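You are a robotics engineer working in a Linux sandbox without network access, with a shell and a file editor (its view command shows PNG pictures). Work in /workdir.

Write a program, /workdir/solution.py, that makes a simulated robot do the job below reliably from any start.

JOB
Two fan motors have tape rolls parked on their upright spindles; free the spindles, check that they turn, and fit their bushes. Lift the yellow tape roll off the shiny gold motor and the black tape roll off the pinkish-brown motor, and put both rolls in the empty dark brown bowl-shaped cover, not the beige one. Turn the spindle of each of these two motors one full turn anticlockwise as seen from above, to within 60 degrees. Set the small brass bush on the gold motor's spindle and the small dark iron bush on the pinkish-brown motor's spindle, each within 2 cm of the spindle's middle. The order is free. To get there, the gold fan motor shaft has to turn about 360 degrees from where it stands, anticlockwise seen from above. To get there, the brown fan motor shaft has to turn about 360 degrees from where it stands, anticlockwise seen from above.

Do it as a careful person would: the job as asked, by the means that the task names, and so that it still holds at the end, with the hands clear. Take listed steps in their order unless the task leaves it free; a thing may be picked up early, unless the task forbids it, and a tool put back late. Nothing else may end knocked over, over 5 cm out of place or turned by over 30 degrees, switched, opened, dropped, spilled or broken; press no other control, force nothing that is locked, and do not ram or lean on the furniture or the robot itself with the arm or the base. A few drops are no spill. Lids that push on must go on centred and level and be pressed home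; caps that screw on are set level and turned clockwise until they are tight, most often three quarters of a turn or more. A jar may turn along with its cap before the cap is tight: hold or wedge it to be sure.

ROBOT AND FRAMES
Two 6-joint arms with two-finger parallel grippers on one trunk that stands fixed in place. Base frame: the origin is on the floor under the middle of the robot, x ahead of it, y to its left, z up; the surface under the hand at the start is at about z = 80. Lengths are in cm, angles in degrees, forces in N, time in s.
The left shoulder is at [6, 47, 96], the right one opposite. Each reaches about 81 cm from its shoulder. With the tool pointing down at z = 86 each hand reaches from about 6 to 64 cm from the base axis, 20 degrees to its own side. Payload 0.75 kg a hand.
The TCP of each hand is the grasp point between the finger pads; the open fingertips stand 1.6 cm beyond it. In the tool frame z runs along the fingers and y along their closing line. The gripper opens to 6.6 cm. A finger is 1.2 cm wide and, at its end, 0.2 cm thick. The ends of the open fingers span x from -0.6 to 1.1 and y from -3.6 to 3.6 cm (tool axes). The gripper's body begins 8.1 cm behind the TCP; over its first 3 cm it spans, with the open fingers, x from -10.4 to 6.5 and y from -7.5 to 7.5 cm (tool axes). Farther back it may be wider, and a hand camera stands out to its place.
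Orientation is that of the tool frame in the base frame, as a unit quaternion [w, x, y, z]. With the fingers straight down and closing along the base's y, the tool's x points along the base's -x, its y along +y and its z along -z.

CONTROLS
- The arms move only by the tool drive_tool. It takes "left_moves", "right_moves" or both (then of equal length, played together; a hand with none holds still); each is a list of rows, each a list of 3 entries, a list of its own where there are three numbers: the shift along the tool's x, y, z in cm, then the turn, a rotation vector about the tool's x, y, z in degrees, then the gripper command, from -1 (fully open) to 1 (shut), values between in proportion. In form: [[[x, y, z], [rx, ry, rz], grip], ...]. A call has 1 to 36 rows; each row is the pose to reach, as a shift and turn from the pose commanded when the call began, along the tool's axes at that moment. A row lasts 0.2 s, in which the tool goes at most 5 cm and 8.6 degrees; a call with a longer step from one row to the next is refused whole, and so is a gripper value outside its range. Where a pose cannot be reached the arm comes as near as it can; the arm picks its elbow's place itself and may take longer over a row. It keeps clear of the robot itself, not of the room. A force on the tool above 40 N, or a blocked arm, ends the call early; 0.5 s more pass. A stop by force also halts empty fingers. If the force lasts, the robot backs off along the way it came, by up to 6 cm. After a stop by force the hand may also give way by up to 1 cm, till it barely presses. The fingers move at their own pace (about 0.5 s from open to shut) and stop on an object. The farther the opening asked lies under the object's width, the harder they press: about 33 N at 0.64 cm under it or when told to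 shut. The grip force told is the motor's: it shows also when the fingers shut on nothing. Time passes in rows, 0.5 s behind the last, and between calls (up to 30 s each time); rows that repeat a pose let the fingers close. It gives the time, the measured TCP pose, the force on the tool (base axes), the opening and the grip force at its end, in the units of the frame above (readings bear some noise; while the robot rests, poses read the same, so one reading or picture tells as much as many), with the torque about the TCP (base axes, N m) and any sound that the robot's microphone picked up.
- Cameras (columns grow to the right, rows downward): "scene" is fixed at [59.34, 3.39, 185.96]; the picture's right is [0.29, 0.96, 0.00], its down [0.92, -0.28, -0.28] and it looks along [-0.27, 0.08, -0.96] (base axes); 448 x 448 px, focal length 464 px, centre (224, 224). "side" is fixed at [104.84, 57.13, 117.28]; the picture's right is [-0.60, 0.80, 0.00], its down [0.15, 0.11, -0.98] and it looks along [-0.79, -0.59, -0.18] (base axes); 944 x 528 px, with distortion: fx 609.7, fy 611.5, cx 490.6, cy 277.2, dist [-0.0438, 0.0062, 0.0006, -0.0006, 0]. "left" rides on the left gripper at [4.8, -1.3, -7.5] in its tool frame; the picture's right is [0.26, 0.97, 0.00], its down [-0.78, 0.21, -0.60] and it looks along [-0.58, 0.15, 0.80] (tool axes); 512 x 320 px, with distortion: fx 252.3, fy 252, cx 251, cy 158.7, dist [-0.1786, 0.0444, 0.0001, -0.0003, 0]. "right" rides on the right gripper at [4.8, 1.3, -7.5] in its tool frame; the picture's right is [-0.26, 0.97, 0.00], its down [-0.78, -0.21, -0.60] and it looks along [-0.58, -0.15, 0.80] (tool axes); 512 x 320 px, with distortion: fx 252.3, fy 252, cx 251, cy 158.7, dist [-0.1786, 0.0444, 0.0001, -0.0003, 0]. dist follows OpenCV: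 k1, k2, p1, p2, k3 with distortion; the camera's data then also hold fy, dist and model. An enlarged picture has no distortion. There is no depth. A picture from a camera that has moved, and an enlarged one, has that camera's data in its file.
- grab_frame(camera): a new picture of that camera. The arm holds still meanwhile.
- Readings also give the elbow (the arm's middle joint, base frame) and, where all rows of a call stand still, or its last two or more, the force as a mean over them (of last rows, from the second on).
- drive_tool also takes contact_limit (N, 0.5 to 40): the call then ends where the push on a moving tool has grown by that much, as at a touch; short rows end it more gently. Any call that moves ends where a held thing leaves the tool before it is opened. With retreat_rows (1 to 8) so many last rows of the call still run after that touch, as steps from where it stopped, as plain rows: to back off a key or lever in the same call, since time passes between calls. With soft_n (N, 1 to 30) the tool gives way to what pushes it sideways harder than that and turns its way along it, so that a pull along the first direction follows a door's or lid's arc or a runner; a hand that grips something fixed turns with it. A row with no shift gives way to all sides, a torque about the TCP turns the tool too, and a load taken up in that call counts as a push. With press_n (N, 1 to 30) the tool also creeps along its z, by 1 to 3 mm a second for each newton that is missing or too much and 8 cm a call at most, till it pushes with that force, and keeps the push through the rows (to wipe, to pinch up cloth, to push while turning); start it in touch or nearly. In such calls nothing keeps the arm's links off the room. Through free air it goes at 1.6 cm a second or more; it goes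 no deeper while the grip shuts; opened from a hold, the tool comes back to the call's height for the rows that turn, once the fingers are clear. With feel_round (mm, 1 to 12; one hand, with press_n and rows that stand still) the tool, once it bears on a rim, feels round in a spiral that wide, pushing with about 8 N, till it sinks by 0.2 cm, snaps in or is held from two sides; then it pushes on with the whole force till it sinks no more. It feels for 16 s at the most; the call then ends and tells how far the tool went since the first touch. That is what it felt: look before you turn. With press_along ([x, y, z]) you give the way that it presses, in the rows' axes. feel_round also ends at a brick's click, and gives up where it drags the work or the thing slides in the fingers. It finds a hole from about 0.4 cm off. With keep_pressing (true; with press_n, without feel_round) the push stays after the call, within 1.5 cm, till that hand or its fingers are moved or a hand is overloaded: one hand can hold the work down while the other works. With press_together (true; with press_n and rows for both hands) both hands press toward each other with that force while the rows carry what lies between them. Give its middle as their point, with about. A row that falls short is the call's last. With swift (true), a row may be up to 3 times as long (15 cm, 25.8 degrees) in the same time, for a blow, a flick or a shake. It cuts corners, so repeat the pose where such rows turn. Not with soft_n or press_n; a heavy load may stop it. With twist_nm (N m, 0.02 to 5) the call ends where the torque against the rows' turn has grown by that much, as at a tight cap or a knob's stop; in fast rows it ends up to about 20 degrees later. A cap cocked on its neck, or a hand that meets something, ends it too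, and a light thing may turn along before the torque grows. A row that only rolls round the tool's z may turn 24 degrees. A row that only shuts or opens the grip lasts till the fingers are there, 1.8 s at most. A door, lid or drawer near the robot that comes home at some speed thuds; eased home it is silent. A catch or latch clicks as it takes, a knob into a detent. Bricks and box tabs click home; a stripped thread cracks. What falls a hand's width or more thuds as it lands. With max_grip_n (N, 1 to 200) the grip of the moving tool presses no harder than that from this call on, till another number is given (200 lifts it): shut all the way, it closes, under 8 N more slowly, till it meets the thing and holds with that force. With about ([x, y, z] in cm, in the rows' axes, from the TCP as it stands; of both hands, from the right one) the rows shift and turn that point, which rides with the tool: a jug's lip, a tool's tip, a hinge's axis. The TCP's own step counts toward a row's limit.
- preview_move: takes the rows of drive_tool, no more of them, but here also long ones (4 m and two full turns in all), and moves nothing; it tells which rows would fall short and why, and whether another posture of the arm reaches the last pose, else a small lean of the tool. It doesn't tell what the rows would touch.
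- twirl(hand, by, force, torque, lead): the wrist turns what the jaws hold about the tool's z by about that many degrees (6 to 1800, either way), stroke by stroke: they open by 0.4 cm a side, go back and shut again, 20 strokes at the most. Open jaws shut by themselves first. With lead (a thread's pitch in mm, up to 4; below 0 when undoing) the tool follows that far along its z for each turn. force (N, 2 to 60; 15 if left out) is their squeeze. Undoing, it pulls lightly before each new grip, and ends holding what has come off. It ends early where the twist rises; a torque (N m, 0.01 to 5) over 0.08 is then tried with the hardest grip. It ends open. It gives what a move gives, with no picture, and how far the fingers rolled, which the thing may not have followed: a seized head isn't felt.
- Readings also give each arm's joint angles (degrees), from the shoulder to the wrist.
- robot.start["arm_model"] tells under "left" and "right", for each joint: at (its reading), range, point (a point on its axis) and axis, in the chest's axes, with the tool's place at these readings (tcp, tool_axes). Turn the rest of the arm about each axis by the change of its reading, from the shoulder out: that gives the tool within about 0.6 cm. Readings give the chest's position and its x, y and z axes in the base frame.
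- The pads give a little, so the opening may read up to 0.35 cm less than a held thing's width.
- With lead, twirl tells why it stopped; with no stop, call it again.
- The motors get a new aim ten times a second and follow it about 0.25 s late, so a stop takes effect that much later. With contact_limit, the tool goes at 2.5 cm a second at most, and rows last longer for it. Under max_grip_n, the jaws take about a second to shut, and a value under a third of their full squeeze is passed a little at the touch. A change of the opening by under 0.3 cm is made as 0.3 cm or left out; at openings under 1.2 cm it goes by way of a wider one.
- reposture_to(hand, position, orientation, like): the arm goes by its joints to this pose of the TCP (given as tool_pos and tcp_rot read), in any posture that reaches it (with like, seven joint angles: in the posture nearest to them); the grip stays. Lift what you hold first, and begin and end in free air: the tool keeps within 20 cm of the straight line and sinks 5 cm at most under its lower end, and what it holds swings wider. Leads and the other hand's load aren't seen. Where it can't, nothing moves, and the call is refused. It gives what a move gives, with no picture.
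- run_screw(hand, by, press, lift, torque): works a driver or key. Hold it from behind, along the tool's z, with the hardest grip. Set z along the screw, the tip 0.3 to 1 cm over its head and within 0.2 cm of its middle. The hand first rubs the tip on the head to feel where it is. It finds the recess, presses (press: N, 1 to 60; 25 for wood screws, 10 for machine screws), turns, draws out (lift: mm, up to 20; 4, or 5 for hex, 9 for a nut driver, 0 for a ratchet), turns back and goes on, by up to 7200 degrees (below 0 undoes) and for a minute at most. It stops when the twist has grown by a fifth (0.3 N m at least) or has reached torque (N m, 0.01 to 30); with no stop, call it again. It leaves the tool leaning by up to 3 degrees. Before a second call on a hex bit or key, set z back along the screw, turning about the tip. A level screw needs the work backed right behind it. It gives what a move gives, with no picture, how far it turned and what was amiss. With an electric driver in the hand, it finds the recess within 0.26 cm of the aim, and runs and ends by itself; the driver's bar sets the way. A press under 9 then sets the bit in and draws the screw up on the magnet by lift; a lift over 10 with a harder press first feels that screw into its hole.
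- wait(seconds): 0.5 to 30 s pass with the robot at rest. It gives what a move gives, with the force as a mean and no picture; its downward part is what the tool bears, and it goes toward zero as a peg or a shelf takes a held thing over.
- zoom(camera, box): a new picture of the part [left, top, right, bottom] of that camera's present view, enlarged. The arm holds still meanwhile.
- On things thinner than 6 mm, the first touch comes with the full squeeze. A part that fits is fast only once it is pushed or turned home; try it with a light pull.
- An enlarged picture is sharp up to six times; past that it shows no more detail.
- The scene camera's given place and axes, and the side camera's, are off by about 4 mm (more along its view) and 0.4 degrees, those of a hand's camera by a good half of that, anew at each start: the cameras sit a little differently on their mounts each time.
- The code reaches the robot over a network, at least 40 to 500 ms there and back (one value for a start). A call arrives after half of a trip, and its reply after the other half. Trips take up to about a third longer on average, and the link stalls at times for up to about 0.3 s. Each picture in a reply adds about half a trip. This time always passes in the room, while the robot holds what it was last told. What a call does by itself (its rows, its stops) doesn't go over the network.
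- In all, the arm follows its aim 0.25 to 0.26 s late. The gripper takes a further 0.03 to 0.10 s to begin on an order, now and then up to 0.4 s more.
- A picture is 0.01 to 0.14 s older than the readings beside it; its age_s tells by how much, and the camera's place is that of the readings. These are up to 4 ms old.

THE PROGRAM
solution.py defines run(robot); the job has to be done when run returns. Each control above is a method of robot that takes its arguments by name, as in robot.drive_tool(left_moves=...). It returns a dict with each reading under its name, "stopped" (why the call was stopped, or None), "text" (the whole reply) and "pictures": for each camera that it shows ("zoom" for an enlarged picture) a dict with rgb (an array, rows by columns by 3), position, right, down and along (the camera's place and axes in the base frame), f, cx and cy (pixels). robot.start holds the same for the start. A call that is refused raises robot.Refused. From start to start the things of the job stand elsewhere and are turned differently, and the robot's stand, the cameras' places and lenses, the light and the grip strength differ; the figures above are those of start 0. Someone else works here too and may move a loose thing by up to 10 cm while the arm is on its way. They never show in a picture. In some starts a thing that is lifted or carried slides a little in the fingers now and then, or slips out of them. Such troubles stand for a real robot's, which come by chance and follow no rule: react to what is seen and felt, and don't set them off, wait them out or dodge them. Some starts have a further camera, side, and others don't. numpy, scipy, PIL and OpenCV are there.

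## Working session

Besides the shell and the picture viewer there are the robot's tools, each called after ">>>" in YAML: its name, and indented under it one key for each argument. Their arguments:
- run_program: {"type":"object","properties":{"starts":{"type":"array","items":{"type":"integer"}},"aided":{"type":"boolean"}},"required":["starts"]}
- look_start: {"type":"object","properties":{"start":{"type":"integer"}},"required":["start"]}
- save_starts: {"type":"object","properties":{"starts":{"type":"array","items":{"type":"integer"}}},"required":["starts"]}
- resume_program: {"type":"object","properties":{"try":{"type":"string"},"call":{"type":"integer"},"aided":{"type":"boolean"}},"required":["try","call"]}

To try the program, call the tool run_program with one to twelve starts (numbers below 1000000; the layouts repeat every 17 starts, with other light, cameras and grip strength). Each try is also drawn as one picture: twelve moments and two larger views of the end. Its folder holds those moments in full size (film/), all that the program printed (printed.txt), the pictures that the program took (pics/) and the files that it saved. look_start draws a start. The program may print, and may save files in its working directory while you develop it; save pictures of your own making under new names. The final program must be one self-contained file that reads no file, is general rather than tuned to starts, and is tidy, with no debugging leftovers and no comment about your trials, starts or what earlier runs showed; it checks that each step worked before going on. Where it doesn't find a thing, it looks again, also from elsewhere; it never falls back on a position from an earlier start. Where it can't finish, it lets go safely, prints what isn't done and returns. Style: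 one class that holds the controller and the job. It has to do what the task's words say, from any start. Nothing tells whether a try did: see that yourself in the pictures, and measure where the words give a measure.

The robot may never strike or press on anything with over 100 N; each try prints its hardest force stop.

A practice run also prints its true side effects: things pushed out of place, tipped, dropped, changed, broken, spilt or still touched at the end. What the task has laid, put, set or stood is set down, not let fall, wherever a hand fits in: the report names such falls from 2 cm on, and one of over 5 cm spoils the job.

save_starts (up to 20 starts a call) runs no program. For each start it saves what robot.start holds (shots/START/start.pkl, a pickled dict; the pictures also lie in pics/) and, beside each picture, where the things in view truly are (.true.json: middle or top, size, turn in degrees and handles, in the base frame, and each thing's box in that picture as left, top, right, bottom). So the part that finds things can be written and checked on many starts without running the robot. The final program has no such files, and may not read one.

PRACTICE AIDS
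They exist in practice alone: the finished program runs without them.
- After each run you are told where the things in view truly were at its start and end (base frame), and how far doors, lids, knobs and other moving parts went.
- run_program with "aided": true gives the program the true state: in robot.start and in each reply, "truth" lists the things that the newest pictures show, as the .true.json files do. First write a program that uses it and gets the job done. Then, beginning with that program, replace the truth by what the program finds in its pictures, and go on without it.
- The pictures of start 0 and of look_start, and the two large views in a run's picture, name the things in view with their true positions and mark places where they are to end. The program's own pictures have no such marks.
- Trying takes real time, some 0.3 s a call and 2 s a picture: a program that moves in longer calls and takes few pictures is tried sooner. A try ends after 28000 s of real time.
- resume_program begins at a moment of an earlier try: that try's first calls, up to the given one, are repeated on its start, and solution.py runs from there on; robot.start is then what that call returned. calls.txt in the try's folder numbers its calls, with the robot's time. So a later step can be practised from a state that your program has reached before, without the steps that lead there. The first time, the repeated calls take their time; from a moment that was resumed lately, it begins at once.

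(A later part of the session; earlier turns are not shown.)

>>> run_program:
  starts: [0]
  aided: true

```text
start 0: the program ran to its end; ended at 5 s after 12 calls; force stops 0; side effects: none; picture: runs/002_start0/film.png
truly, at the start (base frame, cm): yellow tape roll middle [53.5, 30.2, 87.3], turned -90.0 degrees; cover top [37.0, 9.0, 80.4], turned -90.0 degrees; insulating tape roll middle [48.0, -12.0, 89.3], turned -90.0 degrees; gold fan motor shaft middle [53.5, 30.2, 87.9], turned to 0.0 degrees (shut 0.0, open 360.0); brown fan motor shaft middle [48.0, -12.0, 89.5], turned to 0.0 degrees (shut 0.0, open 360.0); brass shaft bush middle [25.5, 13.5, 80.7], turned 94.0 degrees; gold fan motor middle [53.5, 30.2, 83.3], turned -70.0 degrees; iron shaft bush middle [33.3, -10.1, 80.7], turned 64.0 degrees; brown fan motor middle [48.0, -12.0, 84.2], turned -90.0 degrees; scorched motor cover middle [37.0, 9.0, 82.2], turned -90.0 degrees; yellow screwdriver middle [33.5, 27.3, 81.2], turned 85.0 degrees; teal nose pliers middle [35.0, 36.5, 80.8], turned -5.0 degrees; teal nose pliers handle middle [33.3, 38.8, 81.6], turned to 1.0 degrees (shut 0.0, open 34.0); red nose pliers middle [35.5, 39.5, 80.5], turned -15.0 degrees; red nose pliers handle middle [34.6, 41.9, 80.5], turned to 2.0 degrees (shut 0.0, open 34.0); threading wire middle [59.3, 17.9, 80.5], turned -90.0 degrees
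truly, at the end (base frame, cm): yellow tape roll middle [53.5, 30.2, 87.3], turned -90.0 degrees; cover top [37.0, 9.0, 80.4], turned -90.0 degrees; insulating tape roll middle [48.0, -12.0, 89.3], turned -90.0 degrees; gold fan motor shaft middle [53.5, 30.2, 87.9], turned to 0.0 degrees (shut 0.0, open 360.0); brown fan motor shaft middle [48.0, -12.0, 89.5], turned to 0.0 degrees (shut 0.0, open 360.0); brass shaft bush middle [25.5, 13.5, 80.7], turned 94.0 degrees; gold fan motor middle [53.5, 30.2, 83.3], turned -70.0 degrees; iron shaft bush middle [33.3, -10.1, 80.7], turned 64.0 degrees; brown fan motor middle [48.0, -12.0, 84.2], turned -90.0 degrees; scorched motor cover middle [37.0, 9.0, 82.2], turned -90.0 degrees; yellow screwdriver middle [33.5, 27.3, 81.2], turned 85.0 degrees; teal nose pliers middle [35.0, 36.5, 80.8], turned -5.0 degrees; teal nose pliers handle middle [33.3, 38.8, 81.6], turned to 1.0 degrees (shut 0.0, open 34.0); red nose pliers middle [35.5, 39.5, 80.5], turned -15.0 degrees; red nose pliers handle middle [34.6, 41.9, 80.5], turned to 2.0 degrees (shut 0.0, open 34.0); threading wire middle [59.3, 17.9, 80.5], turned -90.0 degrees
truly, parts that move: gold fan motor shaft turns from 0 (shut) to 360 (open) degrees: 0 at the start, 0 to 0 on the way, 0 at the end; brown fan motor shaft turns from 0 (shut) to 360 (open) degrees: 0 at the start, 0 to 0 on the way, 0 at the end; teal nose pliers handle turns from 0 (shut) to 34 (open) degrees: 1 at the start, 1 to 1 on the way, 1 at the end; red nose pliers handle turns from 0 (shut) to 34 (open) degrees: 2 at the start, 2 to 2 on the way, 2 at the end
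name': 'gold fan motor shaft', 'centre': [53.5, 30.2, 87.9], 'handles': [[53.5, 30.2, 88.5]], 'moves': 'turns', 'axis': [0.0, 0.0, 1.0], 'pivot': [53.5, 30.2, 85.8], 'now': 0.0, 'shut_open': [0.0, 360.0]}, {'name': 'brown fan motor shaft', 'centre': [48.0, -12.0, 89.5], 'handles': [[48.0, -12.0, 89.6]], 'moves': 'turns', 'axis': [0.0, 0.0, 1.0], 'pivot': [48.0, -12.0, 87.8], 'now': 0.0, 'shut_open': [0.0, 360.0]}, {'name': 'brass shaft bush', 'centre': [25.5, 13.5, 80.7], 'size': [3.2, 3.2, 1.4], 'yaw': 94.0, 'tilt': 0, 'foot_top_z': [80.0, 81.4]}, {'name': 'gold fan motor', 'centre': [53.5, 30.2, 83.3], 'size': [17.2, 17.2, 6.1], 'yaw': -70.0, 'tilt': 0, 'foot_top_z': [80.3, 86.4]}, {'name': 'iron shaft bush', 'centre': [33.3, -10.1, 80.7], 'size': [3.2, 3.2, 1.4], 'yaw': 64.0, 'tilt': 0, 'foot_top_z': [80.0, 81.4]}, {'name': 'brown fan motor', 'centre': [48.0, -12.0, 84.2], 'size': [19.0, 19.0, 8.4], 'yaw': -90.0, 'tilt': 0, 'foot_top_z': [80.0, 88.4]}, {'name': 'scorched motor cover', 'centre': [37.0, 9.0, 82.2], 'size': [14.0, 13.3, 4.5], 'yaw': -90.0, 'tilt': 0, 'foot_top_z': [80.0, 84.5]}, {'name': 'yellow screwdriver', 'centre': [33.5, 27.3, 81.2], 'size': [2.5, 2.5, 26.5], 'yaw': 85.0, 'tilt': 90, 'foot_top_z': [79.5, 82.8]}, {'name': 'teal nose pliers', 'centre': [35.0, 36.5, 80.8], 'size': [15.0, 3.4, 1.2], 'yaw': -5.0, 'tilt': 18, 'foot_top_z': [79.2, 82.4]}, {'name': 'teal nose pliers handle', 'centre': [33.3, 38.8, 81.6], 'moves': 'turns', 'axis': [-0.04, 0.31, -0.95], 'pivot': [38.1, 37.2, 80.9], 'now': 1.0, 'shut_open': [0.0, 34.0]}, {'name': 'red nose pliers', 'centre': [35.5, 39.5, 80.5], 'size': [15.2, 3.2, 1.0], 'yaw': -15.0, 'tilt': 0, 'foot_top_z': [80.0, 81.0]}, {'name': 'red nose pliers handle', 'centre': [34.6, 41.9, 80.5], 'moves': 'turns', 'axis':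 [0.0, 0.0, -1.0], 'pivot': [39.2, 39.4, 80.5], 'now': 2.0, 'shut_open': [0.0, 34.0]}, {'name': 'threading wire', 'centre': [59.3, 17.9, 80.5], 'size': [8.3, 9.7, 0.6], 'yaw': -90.0, 'tilt': 0, 'foot_top_z': [80.2, 80.8]}], 'pictures': {}}
['Refused', '__class__', '__delattr__', '__dict__', '__dir__', '__doc__', '__eq__', '__firstlineno__', '__format__', '__ge__', '__getattr__', '__getattribute__', '__getstate__', '__gt__', '__hash__', '__init__', '__init_subclass__', '__le__', '__lt__', '__module__', '__ne__', '__new__', '__reduce__', '__reduce_ex__', '__repr__', '__setattr__', '__sizeof__', '__static_attributes__', '__str__', '__subclasshook__', '__weakref__', '_answer', '_n', 'start']
```

```bash
cd /workdir; ls -R runs/002_start0; cut -c1-900 runs/002_start0/printed.txt; cat runs/002_start0/calls.txt; cat > mz.py <<'E'
import sys,glob,cv2,numpy as np
out=sys.argv[1]; cols=int(sys.argv[2]); W=int(sys.argv[3]); fs=sys.argv[4:]
ims=[]
for f in fs:
    im=cv2.imread(f); h,w=im.shape[:2]
    im=cv2.resize(im,(W,int(round(h*W/w))),interpolation=cv2.INTER_AREA if W<w else cv2.INTER_CUBIC)
    cv2.putText(im,'/'.join(f.split('/')[1::2])[-34:],(3,14),0,0.45,(0,255,0),1)
    ims.append(im)
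H=max(i.shape[0] for i in ims)
ims=[np.pad(i,((0,H-i.shape[0]),(0,0),(0,0))) for i in ims]
while len(ims)%cols: ims.append(np.zeros_like(ims[0]))
cv2.imwrite(out,np.vstack([np.hstack(ims[i:i+cols]) for i in range(0,len(ims),cols)]))
E
python3 mz.py pics/a.png 5 380 runs/002_start0/pics/*zoom*.png
```

```text
runs/002_start0:
calls.txt
film
film.png
pics
printed.txt
solution.py

runs/002_start0/film:
00_0s.png
01_0s.png
02_0s.png
03_0s.png
04_0s.png
05_0s.png
06_5s.png
07_5s.png
08_5s.png
09_5s.png
10_5s.png
11_5s.png

runs/002_start0/pics:
000_left.json
000_left.png
000_right.json
000_right.png
000_scene.json
000_scene.png
000_side.json
000_side.png
001_zoom.json
001_zoom.png
002_zoom.json
002_zoom.png
003_zoom.json
003_zoom.png
004_zoom.json
004_zoom.png
005_zoom.json
005_zoom.png
006_zoom.json
006_zoom.png
007_zoom.json
007_zoom.png
008_zoom.json
008_zoom.png
009_zoom.json
009_zoom.png
010_zoom.json
010_zoom.png
dict_keys(['stopped', 'text', 'time', 'left_tool_pos', 'left_tcp_rot', 'left_contact_force', 'left_wrist_torque', 'left_gripper_width', 'left_grasp_force', 'left_joint angles', 'left_elbow', 'right_tool_pos', 'right_tcp_rot', 'right_contact_force', 'right_wrist_torque', 'right_gripper_width', 'right_grasp_force', 'right_joint angles', 'right_elbow', 'chest position', 'chest axes', 'truth', 'pictures', 'arm_model'])
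dict_keys(['yellow tape roll', 'cover', 'insulating tape roll', 'gold fan motor shaft', 'brown fan motor shaft', 'brass shaft bush', 'gold fan motor', 'iron shaft bush', 'brown fan motor', 'scorched motor cover', 'yellow screwdriver', 'teal nose pliers', 'teal nose pliers handle', 'red nose pliers', 'red nose pliers handle', 'threading wire'])
scene yellow tape roll {'position': array([ 59.34,   3.39, 185.96]), 'right': array([0.2947, 0.9556, 0.    ]), 'down': array([ 0.9171, -0.2829, -0.281 ]), 'along': array([-0.2685,  0.0828, -0.9597]), 'f': 3465.2, 'cx': -612.3, 'cy': -291.2, 'age_s': 0.083, 'rgb': (448, 448, 3)} dict_keys(['stopped', 'text', '7.47 times; it has an f, cx and cy of its own', 'truth', 'pictures'])
scene insulating tape roll {'position': array([ 59.34,   3.39, 185.96]), 'right': array([0.2947, 0.9556, 0.    ]), 'down': array([ 0.9171, -0.2829, -0.281 ]), 'along': array([-0.2685,  0.0828, -0.9597]), 'f': 2970.2, 'cx': 793.6, 'cy': -435.2, 'age_s': 0.089, 'rgb': (448, 448, 3)} dict_keys(['stopped', 'text', '6.40 times; it has an f, cx and cy of its own', 'truth', 'pictures'])
scene brass shaft bush {'position': array([ 59.34,   3.39, 185.96]), 'right': array([0.2947, 0.9556, 0.    ]), 'down': array([ 0.9171, -0.2829, -0.281 ]), 'along': array([-0.2685,  0.0828, -0.9597]), 'f': 4158.2, 'cx': 241.9, 'cy': 394.2, 'age_s': 0.085, 'rgb': (448, 448, 3)} dict_keys(['stopped', 'text', '8.96 times; it has an f, cx and cy of its own', 'truth', 'pictures'])
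scene iron shaft bush {'position': array([ 59.34,   3.39, 185.96]), 'right': array([0.2947, 0.9556, 0.    ]), 'down': array([ 0.9171, -0.2829, -0.281 ]), 'along': array([-0.2685,  0.0828, -0.9597]), 'f': 4158.2, 'cx': 1030.4, 'cy': -143.4, 'age_s': 0.081, 'rgb': (448, 448, 3)} dict_keys(['stopped', 'text', '8.96 times; it has an f, cx and cy of its own', 'truth', 'pictures'])
scene scorched motor cover {'position': array([ 59.34,   3.39, 185.96]), 'right': array([0.2947, 0.9556, 0.    ]), 'down': array([ 0.9171, -0.2829, -0.281 ]), 'along': array([-0.2685,  0.0828, -0.9597]), 'f': 1890.1, 'cx': 248.4, 'cy': 101.8, 'age_s': 0.088, 'rgb': (448, 448, 3)} dict_keys(['stopped', 'text', '4.07 times; it has an f, cx and cy of its own', 'truth', 'pictures'])
side yellow tape roll {'position': array([104.84,  57.13, 117.28]), 'right': array([-0.601 ,  0.7992,  0.    ]), 'down': array([ 0.147 ,  0.1105, -0.9829]), 'along': array([-0.7856, -0.5908, -0.1839]), 'f': 3745.0, 'cx': -93.2, 'cy': -883.1, 'age_s': 0.088, 'rgb': (523, 944, 3)} dict_keys(['stopped', 'text', '6.14 times; it has an f, cx and cy of its own', 'truth', 'pictures'])
side insulating tape roll {'position': array([104.84,  57.13, 117.28]), 'right': array([-0.601 ,  0.7992,  0.    ]), 'down': array([ 0.147 ,  0.1105, -0.9829]), 'along': array([-0.7856, -0.5908, -0.1839]), 'f': 3245.7, 'cx': 1228.5, 'cy': -147.9, 'age_s': 0.084, 'rgb': (523, 944, 3)} dict_keys(['stopped', 'text', '5.32 times; it has an f, cx and cy of its own', 'truth', 'pictures'])
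side brass shaft bush {'position': array([104.84,  57.13, 117.28]), 'right': array([-0.601 ,  0.7992,  0.    ]), 'down': array([ 0.147 ,  0.1105, -0.9829]), 'along': array([-0.7856, -0.5908, -0.1839]), 'f': 4530.2, 'cx': -135.2, 'cy': -665.9, 'age_s': 0.08, 'rgb': (523, 944, 3)} dict_keys(['stopped', 'text', '7.43 times; it has an f, cx and cy of its own', 'truth', 'pictures'])
side iron shaft bush {'position': array([104.84,  57.13, 117.28]), 'right': array([-0.601 ,  0.7992,  0.    ]), 'down': array([ 0.147 ,  0.1105, -0.9829]), 'along': array([-0.7856, -0.5908, -0.1839]), 'f': 4547.2, 'cx': 954.9, 'cy': -534.2, 'age_s': 0.086, 'rgb': (523, 944, 3)} dict_keys(['stopped', 'text', '7.46 times; it has an f, cx and cy of its own', 'truth', 'pictures'])
side scorched motor cover {'position': array([104.84,  57.13, 117.28]), 'right': array([-0.601 ,  0.7992,  0.    ]), 'down': array([ 0.147 ,  0.1105, -0.9829]), 'along': array([-0.7856, -0.5908, -0.1839]), 'f': 2061.8, 'cx': 419.2, 'cy': -185.0, 'age_s': 0.069, 'rgb': (523, 944, 3)} dict_keys(['stopped', 'text', '3.38 times; it has an f, cx and cy of its own', 'truth', 'pictures'])
time: 4.2
left_tool_pos: [30.94, 17.32, 111.12]
left_tcp_rot: [-0.004, 0.0, 1.0, 0.007]
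left_contact_force: [8.3, -8.5, 8.3]
left_wrist_torque: [0.17, 0.29, -0.04]
left_gripper_width: 6.6
left_grasp_force: 0.1
left_joint angles: [50.0, 7.3, 0.0, 71.0, -0.1, 102.6, 49.9]
left_elbow: [12.19, 39.61, 125.0]
right_tool_pos: [28.19, -7.12, 111.94]
right_tcp_rot: [-0.003, -0.001, 1.0, -0.006]
right_contact_force: [5.7, 10.3, 8.7]
right_wrist_torque: [-0.26, 0.22, 0.06]
right_gripper_width: 6.6
right_grasp_force: 0.0
right_joint angles: [60.9, 25.0, 0.0, 42.9, 0.0, 112.9, 60.8]
right_elbow: [14.79, -31.2, 120.71]
left joints allow a turn about the tool's z of: [220.0, -120.0]
chest position: [0.01, 0.01, 95.99]
chest axes: [[1.0, 0.0, 0.0], [0.0, 1.0, 0.0], [0.0, 0.0, 1.0]] dict_keys([]) dict_keys(['stopped', 'text', 'time', 'left_tool_pos', 'left_tcp_rot', 'left_contact_force', 'left_wrist_torque', 'left_gripper_width', 'left_grasp_force', 'left_joint angles', 'left_elbow', 'right_tool_pos', 'right_tcp_rot', 'right_contact_force', 'right_wrist_torque', 'right_gripper_width', 'right_grasp_force', 'right_joint angles', 'right_elbow', "left joints allow a turn about the tool's z of", 'chest position', 'chest axes', 'truth', 'pictures'])
{'stopped': None, 'text': 'left hand would fall short: row 1 (row 1: the arm is stretched; short by 33.4 cm and 0.0 degrees; no clear posture reaches the last pose from here)', 'left hand would fall short': 'row 1 (row 1: the arm is stretched; short by 33.4 cm and 0.0 degrees; no clear posture reaches the last pose from here)', 'truth': [{'name': 'yellow tape roll', 'centre': [53.5, 30.2, 87.3], 'size': [4.0, 4.0, 1.8], 'yaw': -90.0, 'tilt': 0, 'foot_top_z': [86.4, 88.2]}, {'name': 'cover', 'top': [37.0, 9.0, 80.4], 'size': [7.1, 7.1], 'yaw': -90.0}, {'name': 'insulating tape roll', 'centre': [48.0, -12.0, 89.3], 'size': [6.0, 5.7, 1.8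], 'yaw': -90.0, 'tilt': 0, 'foot_top_z': [88.4, 90.2]}, {'name': 'gold fan motor shaft', 'centre': [53.5, 30.2, 87.9], 'handles': [[53.5, 30.2, 88.5]], 'moves': 'turns', 'axis': [0.0, 0.0, 1.0], 'pivot': [53.5, 30.2, 85.8], 'now': 0.0, 'shut_open': [0.0, 3
['Refused', '__class__', '__delattr__', '__dict__', '__dir__', '__doc__', '__eq__', '__firstlineno__', '__format__', '__ge__', '__getattr__', '__getattribute__', '__getstate__', '__gt__', '__hash__', '__init__', '__init_subclass__', '__le__', '__lt__', '__module__', '__ne__', '__new__', '__reduce__', '__reduce_ex__', '__repr__', '__setattr__', '__sizeof__', '__static_attributes__', '__str__', '__subclasshook__', '__weakref__', '_answer', '_n', 'start']
1 0.1 s zoom
2 0.5 s zoom
3 0.8 s zoom
4 1.1 s zoom
5 1.5 s zoom
6 1.8 s zoom
7 2.1 s zoom
8 2.5 s zoom
9 2.8 s zoom
10 3.1 s zoom
11 4.2 s drive_tool
12 4.4 s preview_move
```

View /workdir/pics/a.png

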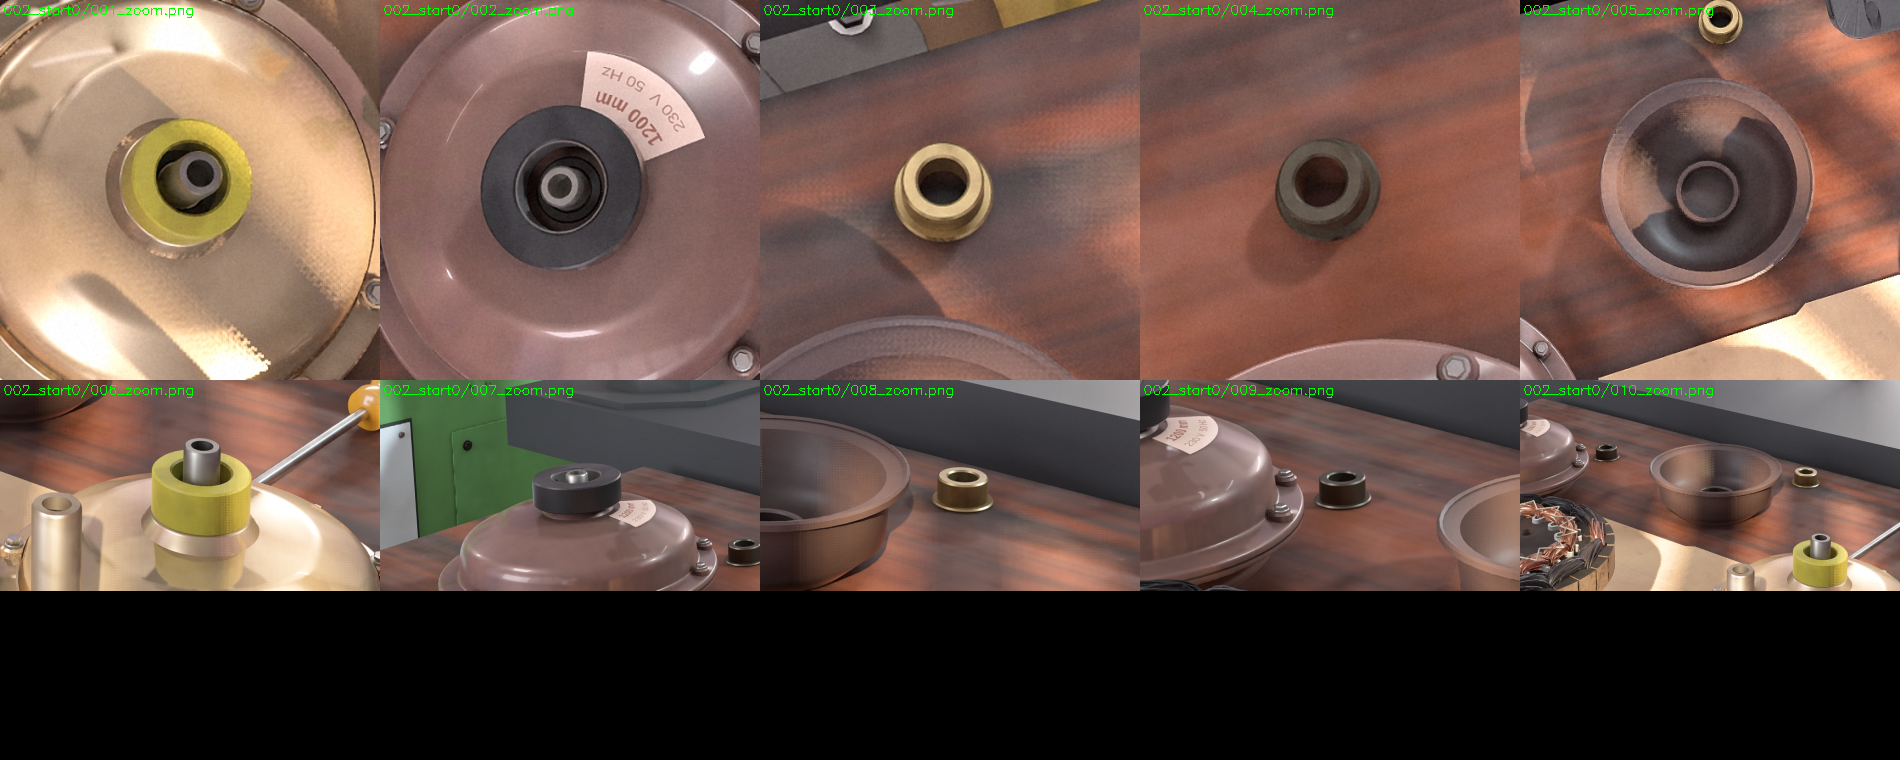

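```bash
cd /workdir; mkdir -p dev; cat > dev/lib0.py <<'E'
import numpy as np, cv2, pickle, os
from scipy.spatial.transform import Rotation as Rot
def proj(p,X):
    d=np.array(X,float)-p['position']
    x,y,z=d@p['right'],d@p['down'],d@p['along']
    x=x/z;y=y/z
    if 'dist' in p:
        k1,k2,p1,p2,k3=p['dist'];r2=x*x+y*y
        s=1+k1*r2+k2*r2*r2
        x,y=x*s,y*s
    return p['cx']+p['f']*x,p['cy']+p.get('fy',p['f'])*y
SH={'left':np.array([6,47,96.]),'right':np.array([6,-47,96.])}
def ori(yaw,lean=0):
    return (Rot.from_euler('z',yaw,degrees=True)*Rot.from_euler('y',180-lean,degrees=True)).as_matrix()
def az(h,p): 
    d=np.array(p)-SH[h]; return np.degrees(np.arctan2(d[1],d[0]))
class Dev:
    def __init__(s,robot):
        s.r=robot; s.last=dict(robot.start); s.log=[]; s.grip={'left':-1,'right':-1}; s.T={}
        s.up(robot.start)
    def up(s,r):
        s.last.update({k:v for k,v in r.items() if k!='pictures'})
        for t in r.get('truth',[]): s.T[t['name']]=t
        return r
    def pose(s,h):
        q=s.last[h+'_tcp_rot']
        return np.array(s.last[h+'_tool_pos']),Rot.from_quat([q[1],q[2],q[3],q[0]]).as_matrix()
    def rel(s,h,dp,dR=np.eye(3),step=3,hold=0,**kw):
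        p,R=s.pose(h)
        t=R.T@np.array(dp,float); w=Rot.from_matrix(R.T@dR@R).as_rotvec(degrees=True)
        n=int(max(1,np.ceil(np.linalg.norm(t)/step),np.ceil(np.linalg.norm(w)/8)))
        assert n<=36
        rows=[[list(map(float,t*i/n)),list(map(float,w*i/n)),s.grip[h]] for i in range(1,n+1)]
        rows+=[rows[-1]]*hold
        r=s.up(s.r.drive_tool(**{h+'_moves':rows},**kw))
        if r['stopped']: print('STOP',r['stopped'])
        return r
    def goto(s,h,P,R,it=3,tol=0.1,v=False,**kw):
        for i in range(it):
            p,R0=s.pose(h)
            e=np.array(P)-p; w=Rot.from_matrix(R@R0.T).as_rotvec(degrees=True)
            if np.linalg.norm(e)<tol and np.linalg.norm(w)<0.7: break
            r=s.rel(h,e,R@R0.T,**kw)
            if v:
                p,R0=s.pose(h); print('  it',i,'err',np.round(p-P,2),np.round(Rot.from_matrix(R0@R.T).as_rotvec(degrees=True),1),s.last[h+'_contact_force'])
            if r['stopped']: return r
    def setgrip(s,h,g,**kw):
        s.grip[h]=g
        return s.up(s.r.drive_tool(**{h+'_moves':[[[0,0,0],[0,0,0],g]]*2},**kw))
    def keep(s,tag,p):
        s.log.append(dict(tag=tag,pic=p,st={k:v for k,v in s.last.items() if k not in('pictures','text','arm_model','truth')},T=dict(s.T)))
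        return p
    def grab(s,c,tag=''):
        r=s.up(s.r.grab_frame(camera=c)); return s.keep(tag+':'+c,r['pictures'][c])
    def zoom(s,c,box,tag=''):
        r=s.up(s.r.zoom(camera=c,box=[int(b) for b in box])); return s.keep(tag+':z'+c,r['pictures']['zoom'])
    def zoomat(s,c,X,w,tag=''):
        p=s.r.start['pictures'][c] if 'pictures' in s.r.start and c in s.r.start['pictures'] else s.cams[c]
        u,v=proj(p,X); H,W=p['rgb'].shape[:2]; hh=w*H/W
        return s.zoom(c,[max(0,u-w),max(0,v-hh),min(W,u+w),min(H,v+hh)],tag)
    def save(s): pickle.dump(s.log,open('log.pkl','wb'))
E
cat > dev/e1.py <<'E'
def run(robot):
    print(os.getcwd(), os.path.exists('/workdir/dev/lib0.py'))
    d=Dev(robot)
    for h,n in [('left','yellow tape roll'),('right','insulating tape roll')]:
        c=np.array(d.T[n]['centre']); a=az(h,c); u=np.array([np.cos(np.radians(a)),np.sin(np.radians(a)),0])
        for back,up,lean in [(8,14,0),(4,8,0),(0,4.5,0)]:
            d.goto(h,c-back*u+[0,0,up],ori(a,lean),v=True)
            print(h,d.last[h+'_joint angles'])
            d.grab(h,n)
        d.zoom(h,[156,60,356,185],n)
        for k in range(6):
            p0=d.pose(h)[0]; d.rel(h,[0,0.15,0]); print('step y',np.round(d.pose(h)[0]-p0,2),d.last[h+'_contact_force'])
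        for k in range(6):
            p0=d.pose(h)[0]; d.rel(h,[0,-0.15,0]); print('step -y',np.round(d.pose(h)[0]-p0,2),d.last[h+'_contact_force'])
        for k in range(6):
            p0=d.pose(h)[0]; d.rel(h,[0,0,0.15]); print('step z',np.round(d.pose(h)[0]-p0,2),d.last[h+'_contact_force'])
        d.grab('side')
        d.goto(h,c-10*u+[0,0,14],ori(a),it=1)
    h='left'
    c=np.array(d.T['scorched motor cover']['centre']); a=az(h,c); u=np.array([np.cos(np.radians(a)),np.sin(np.radians(a)),0])
    d.goto('right',[30,-30,105],ori(30),it=1)
    for back,up in [(6,14),(0,7)]:
        d.goto(h,c-back*u+[0,0,up],ori(a),v=True); d.grab(h,'bowl')
    d.zoom(h,[96,20,416,220],'bowl')
    d.goto(h,c+[0,0,14],ori(a))
    for h,n in [('left','brass shaft bush'),('right','iron shaft bush')]:
        c=np.array(d.T[n]['centre']); a=az(h,c); u=np.array([np.cos(np.radians(a)),np.sin(np.radians(a)),0])
        for back,up in [(4,14),(0,6)]:
            d.goto(h,c-back*u+[0,0,up],ori(a),v=True); d.grab(h,n)
        d.zoom(h,[176,30,336,130],n)
        d.setgrip(h,1); d.grab(h,'shut'); d.setgrip(h,-1)
        d.goto(h,c+[0,0,20],ori(a),it=1)
        d.goto(h,[30,35 if h=='left' else -35,105],ori(0),it=1)
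    d.save()
E
cat dev/lib0.py dev/e1.py > solution.py
```

```text
(no output)
```

>>> run_program:
  starts: [0]
  aided: true

```text
start 0: the program ran to its end; ended at 101 s after 100 calls; force stops 0; side effects: none; picture: runs/003_start0/film.png
truly, at the start (base frame, cm): yellow tape roll middle [53.5, 30.2, 87.3], turned -90.0 degrees; cover top [37.0, 9.0, 80.4], turned -90.0 degrees; insulating tape roll middle [48.0, -12.0, 89.3], turned -90.0 degrees; gold fan motor shaft middle [53.5, 30.2, 87.9], turned to 0.0 degrees (shut 0.0, open 360.0); brown fan motor shaft middle [48.0, -12.0, 89.5], turned to 0.0 degrees (shut 0.0, open 360.0); brass shaft bush middle [25.5, 13.5, 80.7], turned 94.0 degrees; gold fan motor middle [53.5, 30.2, 83.3], turned -70.0 degrees; iron shaft bush middle [33.3, -10.1, 80.7], turned 64.0 degrees; brown fan motor middle [48.0, -12.0, 84.2], turned -90.0 degrees; scorched motor cover middle [37.0, 9.0, 82.2], turned -90.0 degrees; yellow screwdriver middle [33.5, 27.3, 81.2], turned 85.0 degrees; teal nose pliers middle [35.0, 36.5, 80.8], turned -5.0 degrees; teal nose pliers handle middle [33.3, 38.8, 81.6], turned to 1.0 degrees (shut 0.0, open 34.0); red nose pliers middle [35.5, 39.5, 80.5], turned -15.0 degrees; red nose pliers handle middle [34.6, 41.9, 80.5], turned to 2.0 degrees (shut 0.0, open 34.0); threading wire middle [59.3, 17.9, 80.5], turned -90.0 degrees
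truly, at the end (base frame, cm): yellow tape roll middle [53.5, 30.2, 87.3], turned -90.0 degrees; cover top [37.0, 9.0, 80.4], turned -90.0 degrees; insulating tape roll middle [48.0, -12.0, 89.3], turned -90.0 degrees; gold fan motor shaft middle [53.5, 30.2, 87.9], turned to 0.0 degrees (shut 0.0, open 360.0); brown fan motor shaft middle [48.0, -12.0, 89.5], turned to 0.0 degrees (shut 0.0, open 360.0); brass shaft bush middle [26.9, 6.0, 80.7], turned 112.0 degrees; gold fan motor middle [53.5, 30.2, 83.3], turned -70.0 degrees; iron shaft bush middle [33.3, -10.1, 80.7], turned 64.0 degrees; brown fan motor middle [48.0, -12.0, 84.2], turned -90.0 degrees; teal nose pliers handle middle [33.3, 38.8, 81.6], turned to 1.0 degrees (shut 0.0, open 34.0); teal nose pliers middle [35.0, 36.5, 80.8], turned -5.0 degrees; red nose pliers middle [35.5, 39.5, 80.5], turned -15.0 degrees; yellow screwdriver middle [33.5, 27.3, 81.2], turned 85.0 degrees; red nose pliers handle middle [34.6, 41.9, 80.5], turned to 2.0 degrees (shut 0.0, open 34.0); pink combination pliers middle [32.8, 50.6, 80.7], turned -19.0 degrees; slate fan motor shaft middle [51.8, 50.5, 92.0], turned to 0.0 degrees (shut 0.0, open 360.0)
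truly, parts that move: gold fan motor shaft turns from 0 (shut) to 360 (open) degrees: 0 at the start, 0 to 0 on the way, 0 at the end; brown fan motor shaft turns from 0 (shut) to 360 (open) degrees: 0 at the start, 0 to 0 on the way, 0 at the end; teal nose pliers handle turns from 0 (shut) to 34 (open) degrees: 1 at the start, 1 to 1 on the way, 1 at the end; red nose pliers handle turns from 0 (shut) to 34 (open) degrees: 2 at the start, 2 to 2 on the way, 2 at the end; slate fan motor shaft turns from 0 (shut) to 360 (open) degrees: 0 at the start, 0 to 0 on the way, 0 at the end; capacitor drawer slides from 0 (shut) to 300 (open) mm: 0 at the start, 0 to 0 on the way, 0 at the end; tool drawer slides from 0 (shut) to 300 (open) mm: 0 at the start, 0 to 0 on the way, 0 at the end
 -4.3]
  it 0 err [-0.17  0.04  0.46] [ 0.4  0.2 -0.2] [3.7, 4.6, 6.2]
  it 1 err [ 0.02 -0.05  0.21] [ 0.3 -0.1 -0. ] [6.0, 5.3, 7.5]
  it 2 err [ 0.04 -0.02 -0.03] [ 0.3 -0.1 -0. ] [5.0, 5.2, 7.0]
right [39.7, 21.7, 0.0, 65.4, 0.1, 92.7, -0.1]
  it 0 err [-0.27 -0.38 -0.24] [-0.7  0.6 -0. ] [-15.8, -12.9, -4.7]
  it 1 err [ 0.16  0.01 -0.07] [-0.1 -0.   0.2] [-14.5, -12.5, -3.9]
  it 2 err [ 0.22  0.12 -0.11] [ 0.  -0.1  0.2] [-14.4, -13.2, -6.1]
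right [39.8, 31.8, 0.0, 60.4, -0.1, 87.7, -0.3]
  it 0 err [-0.08 -0.01  0.11] [ 0.  -0.1 -0.1] [-20.7, -18.5, -5.9]
  it 1 err [-0.02  0.06  0.06] [ 0.  -0.1 -0.3] [-19.9, -17.0, -4.9]
right [39.9, 42.5, 0.0, 48.1, 0.0, 89.4, 0.3]
step y [ 0.05  0.03 -0.03] [-21.8, -18.7, -5.5]
step y [ 0.11  0.2  -0.05] [-22.0, -19.6, -5.2]
step y [-0.05  0.11  0.03] [-21.7, -19.5, -6.5]
step y [-0.03  0.18  0.02] [-22.6, -19.5, -6.8]
step y [ 0.03  0.19 -0.06] [-22.5, -19.1, -6.8]
step y [0.01 0.11 0.06] [-22.4, -19.0, -6.1]
step -y [ 0.01  0.02 -0.01] [-7.7, -6.9, -1.4]
step -y [-0.1  -0.05 -0.27] [6.5, 5.3, 4.4]
step -y [ 0.   -0.03 -0.05] [10.5, 11.4, 6.3]
step -y [-0.06 -0.18 -0.37] [15.2, 14.0, 5.6]
step -y [-0.09 -0.17 -0.41] [15.0, 13.6, 3.4]
step -y [ 0.04 -0.16 -0.16] [19.8, 17.3, 4.5]
step z [ 0.   -0.02 -0.01] [15.1, 13.3, 2.1]
step z [ 0.   -0.01  0.01] [11.4, 10.6, -0.9]
step z [-0.05 -0.06  0.05] [0.4, 1.6, -4.5]
step z [-0.03 -0.05  0.13] [-8.8, -6.3, -7.4]
step z [0.03 0.01 0.14] [-7.9, -6.1, -8.7]
step z [-0.01 -0.01  0.17] [-8.7, -6.5, -7.7]
  it 0 err [0.01 0.43 0.39] [ 0.1 -1.1  0.5] [-8.7, 10.4, -1.9]
  it 1 err [ 0.05 -0.2  -0.01] [-0.1 -0.3  0.1] [-8.9, 11.8, -3.7]
  it 2 err [ 0.05 -0.23 -0.06] [ 0.  -0.3 -0.3] [-2.6, 4.0, -0.2]
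  it 0 err [-0.39  0.16  0.1 ] [ 0.7  0.6 -0.3] [-10.1, 10.6, 0.3]
  it 1 err [ 0.13 -0.03 -0.01] [-0.4  0.2  0.1] [-9.3, 10.9, 0.6]
  it 2 err [ 0.18 -0.01 -0.01] [-0.2 -0.2  0.2] [-5.2, 6.6, 1.5]
  it 0 err [ 0.31 -0.17  0.69] [-1.1 -1.   0.3] [8.0, -11.4, 0.6]
  it 1 err [-0.11 -0.01  0.41] [-0.6 -0.6 -0.3] [5.4, -7.3, 2.4]
  it 2 err [-0.19 -0.01  0.4 ] [-0.6 -0.3 -0.3] [-3.8, 4.2, -0.2]
  it 0 err [-0.27  0.25 -0.07] [0.6 0.3 0.1] [-6.9, 9.2, 1.1]
  it 1 err [ 0.04  0.05 -0.09] [0.3 0.2 0.1] [-6.5, 10.2, 2.0]
  it 2 err [ 0.14 -0.11 -0.07] [-0.3 -0.1  0.1] [-2.6, 4.8, 2.0]
  it 0 err [ 0.04 -0.5   0.4 ] [-0.5 -0.3 -0.8] [-8.4, -11.3, -1.7]
  it 1 err [ 0.02  0.02 -0.06] [-0.1 -0.1  0.1] [-8.3, -12.6, -1.9]
  it 0 err [-0.05  0.06  0.06] [-0.2  0.2  0.1] [-9.1, -13.0, 0.8]
```

```bash
cd /workdir; head -42 runs/003_start0/printed.txt; ls runs/003_start0 runs/003_start0/pics | grep -v json | tr '\n' ' '; python3 mz.py pics/a.png 3 640 $(ls runs/003_start0/pics/*.png | grep -v 000_ | grep -v side| head -9);  python3 mz.py pics/b.png 3 640 $(ls runs/003_start0/pics/*.png | grep -v 000_ | grep -v side| tail -n +10)
```

```text
/workdir/runs/003_start0 True
  it 0 err [-0.32 -0.1   0.22] [-0.4  0.2  0.3] [-7.8, 3.2, -0.3]
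  it 1 err [ 0.01  0.11 -0.08] [ 0.   0.2 -0.1] [-13.0, 3.9, -4.0]
  it 2 err [ 0.14  0.08 -0.08] [-0.1 -0.1 -0.1] [-8.7, 4.1, -1.8]
left [19.3, 13.1, 0.0, 82.1, 0.1, 84.8, -0.4]
  it 0 err [0.01 0.04 0.06] [-0.2 -0.2 -0.1] [-14.9, 6.6, -3.3]
left [19.4, 22.4, 0.0, 79.3, 0.1, 78.1, -0.3]
  it 0 err [-0.11  0.    0.02] [ 0.1  0.3 -0.1] [-15.2, 5.8, -1.5]
  it 1 err [ 0.13 -0.09 -0.03] [-0.1  0.   0.3] [-14.4, 5.6, 0.5]
  it 2 err [ 0.19  0.01 -0.01] [ 0.2 -0.2  0.1] [-6.0, 3.5, 0.0]
left [19.5, 32.7, 0.0, 69.4, -0.3, 77.9, 0.2]
step y [ 0.    0.   -0.01] [-4.9, 1.3, 1.3]
step y [-0.04  0.04 -0.07] [6.6, -2.4, 3.5]
step y [-0.03  0.16 -0.08] [8.3, -3.9, 3.8]
step y [-0.06  0.12 -0.13] [9.3, -4.6, 3.6]
step y [ 0.06  0.12 -0.05] [9.5, -4.0, 4.4]
step y [ 0.05  0.15 -0.01] [9.0, -4.4, 2.7]
step -y [ 0.    0.01 -0.01] [8.8, -2.8, 3.1]
step -y [-0.01  0.   -0.02] [8.6, -2.1, 3.5]
step -y [-0.03 -0.09  0.  ] [-5.5, 3.0, -0.6]
step -y [-0.07 -0.15  0.01] [-6.6, 2.8, -1.2]
step -y [ 0.02 -0.11  0.06] [-15.5, 5.4, -3.5]
step -y [ 0.02 -0.11  0.08] [-14.9, 6.3, -3.5]
step z [-0.05 -0.05  0.01] [-13.2, 5.9, -3.7]
step z [ 0.02 -0.02  0.15] [-14.6, 6.4, -3.2]
step z [-0.03  0.01  0.02] [-12.7, 5.7, -4.6]
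step z [ 0.04 -0.01  0.17] [-13.0, 5.2, -4.6]
step z [-0.05  0.01  0.03] [-11.9, 4.6, -4.6]
step z [-0.02  0.01  0.02] [-10.8, 4.4, -4.3]
  it 0 err [-0.17  0.04  0.46] [ 0.4  0.2 -0.2] [3.7, 4.6, 6.2]
  it 1 err [ 0.02 -0.05  0.21] [ 0.3 -0.1 -0. ] [6.0, 5.3, 7.5]
  it 2 err [ 0.04 -0.02 -0.03] [ 0.3 -0.1 -0. ] [5.0, 5.2, 7.0]
right [39.7, 21.7, 0.0, 65.4, 0.1, 92.7, -0.1]
  it 0 err [-0.27 -0.38 -0.24] [-0.7  0.6 -0. ] [-15.8, -12.9, -4.7]
  it 1 err [ 0.16  0.01 -0.07] [-0.1 -0.   0.2] [-14.5, -12.5, -3.9]
  it 2 err [ 0.22  0.12 -0.11] [ 0.  -0.1  0.2] [-14.4, -13.2, -6.1]
right [39.8, 31.8, 0.0, 60.4, -0.1, 87.7, -0.3]
  it 0 err [-0.08 -0.01  0.11] [ 0.  -0.1 -0.1] [-20.7, -18.5, -5.9]
  it 1 err [-0.02  0.06  0.06] [ 0.  -0.1 -0.3] [-19.9, -17.0, -4.9]
right [39.9, 42.5, 0.0, 48.1, 0.0, 89.4, 0.3]
step y [ 0.05  0.03 -0.03] [-21.8, -18.7, -5.5]
step y [ 0.11  0.2  -0.05] [-22.0, -19.6, -5.2]
runs/003_start0: calls.txt film film.png log.pkl pics printed.txt solution.py  runs/003_start0/pics: 000_left.png 000_right.png 000_scene.png 000_side.png 004_left.png 007_left.png 011_left.png 012_zoom.png 034_side.png 040_right.png 045_right.png 048_right.png 049_zoom.png 071_side.png 079_left.png 084_left.png 085_zoom.png 092_left.png 096_left.png 097_zoom.png 100_left.png 108_right.png 110_right.png 111_zoom.png 113_right.png 
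```

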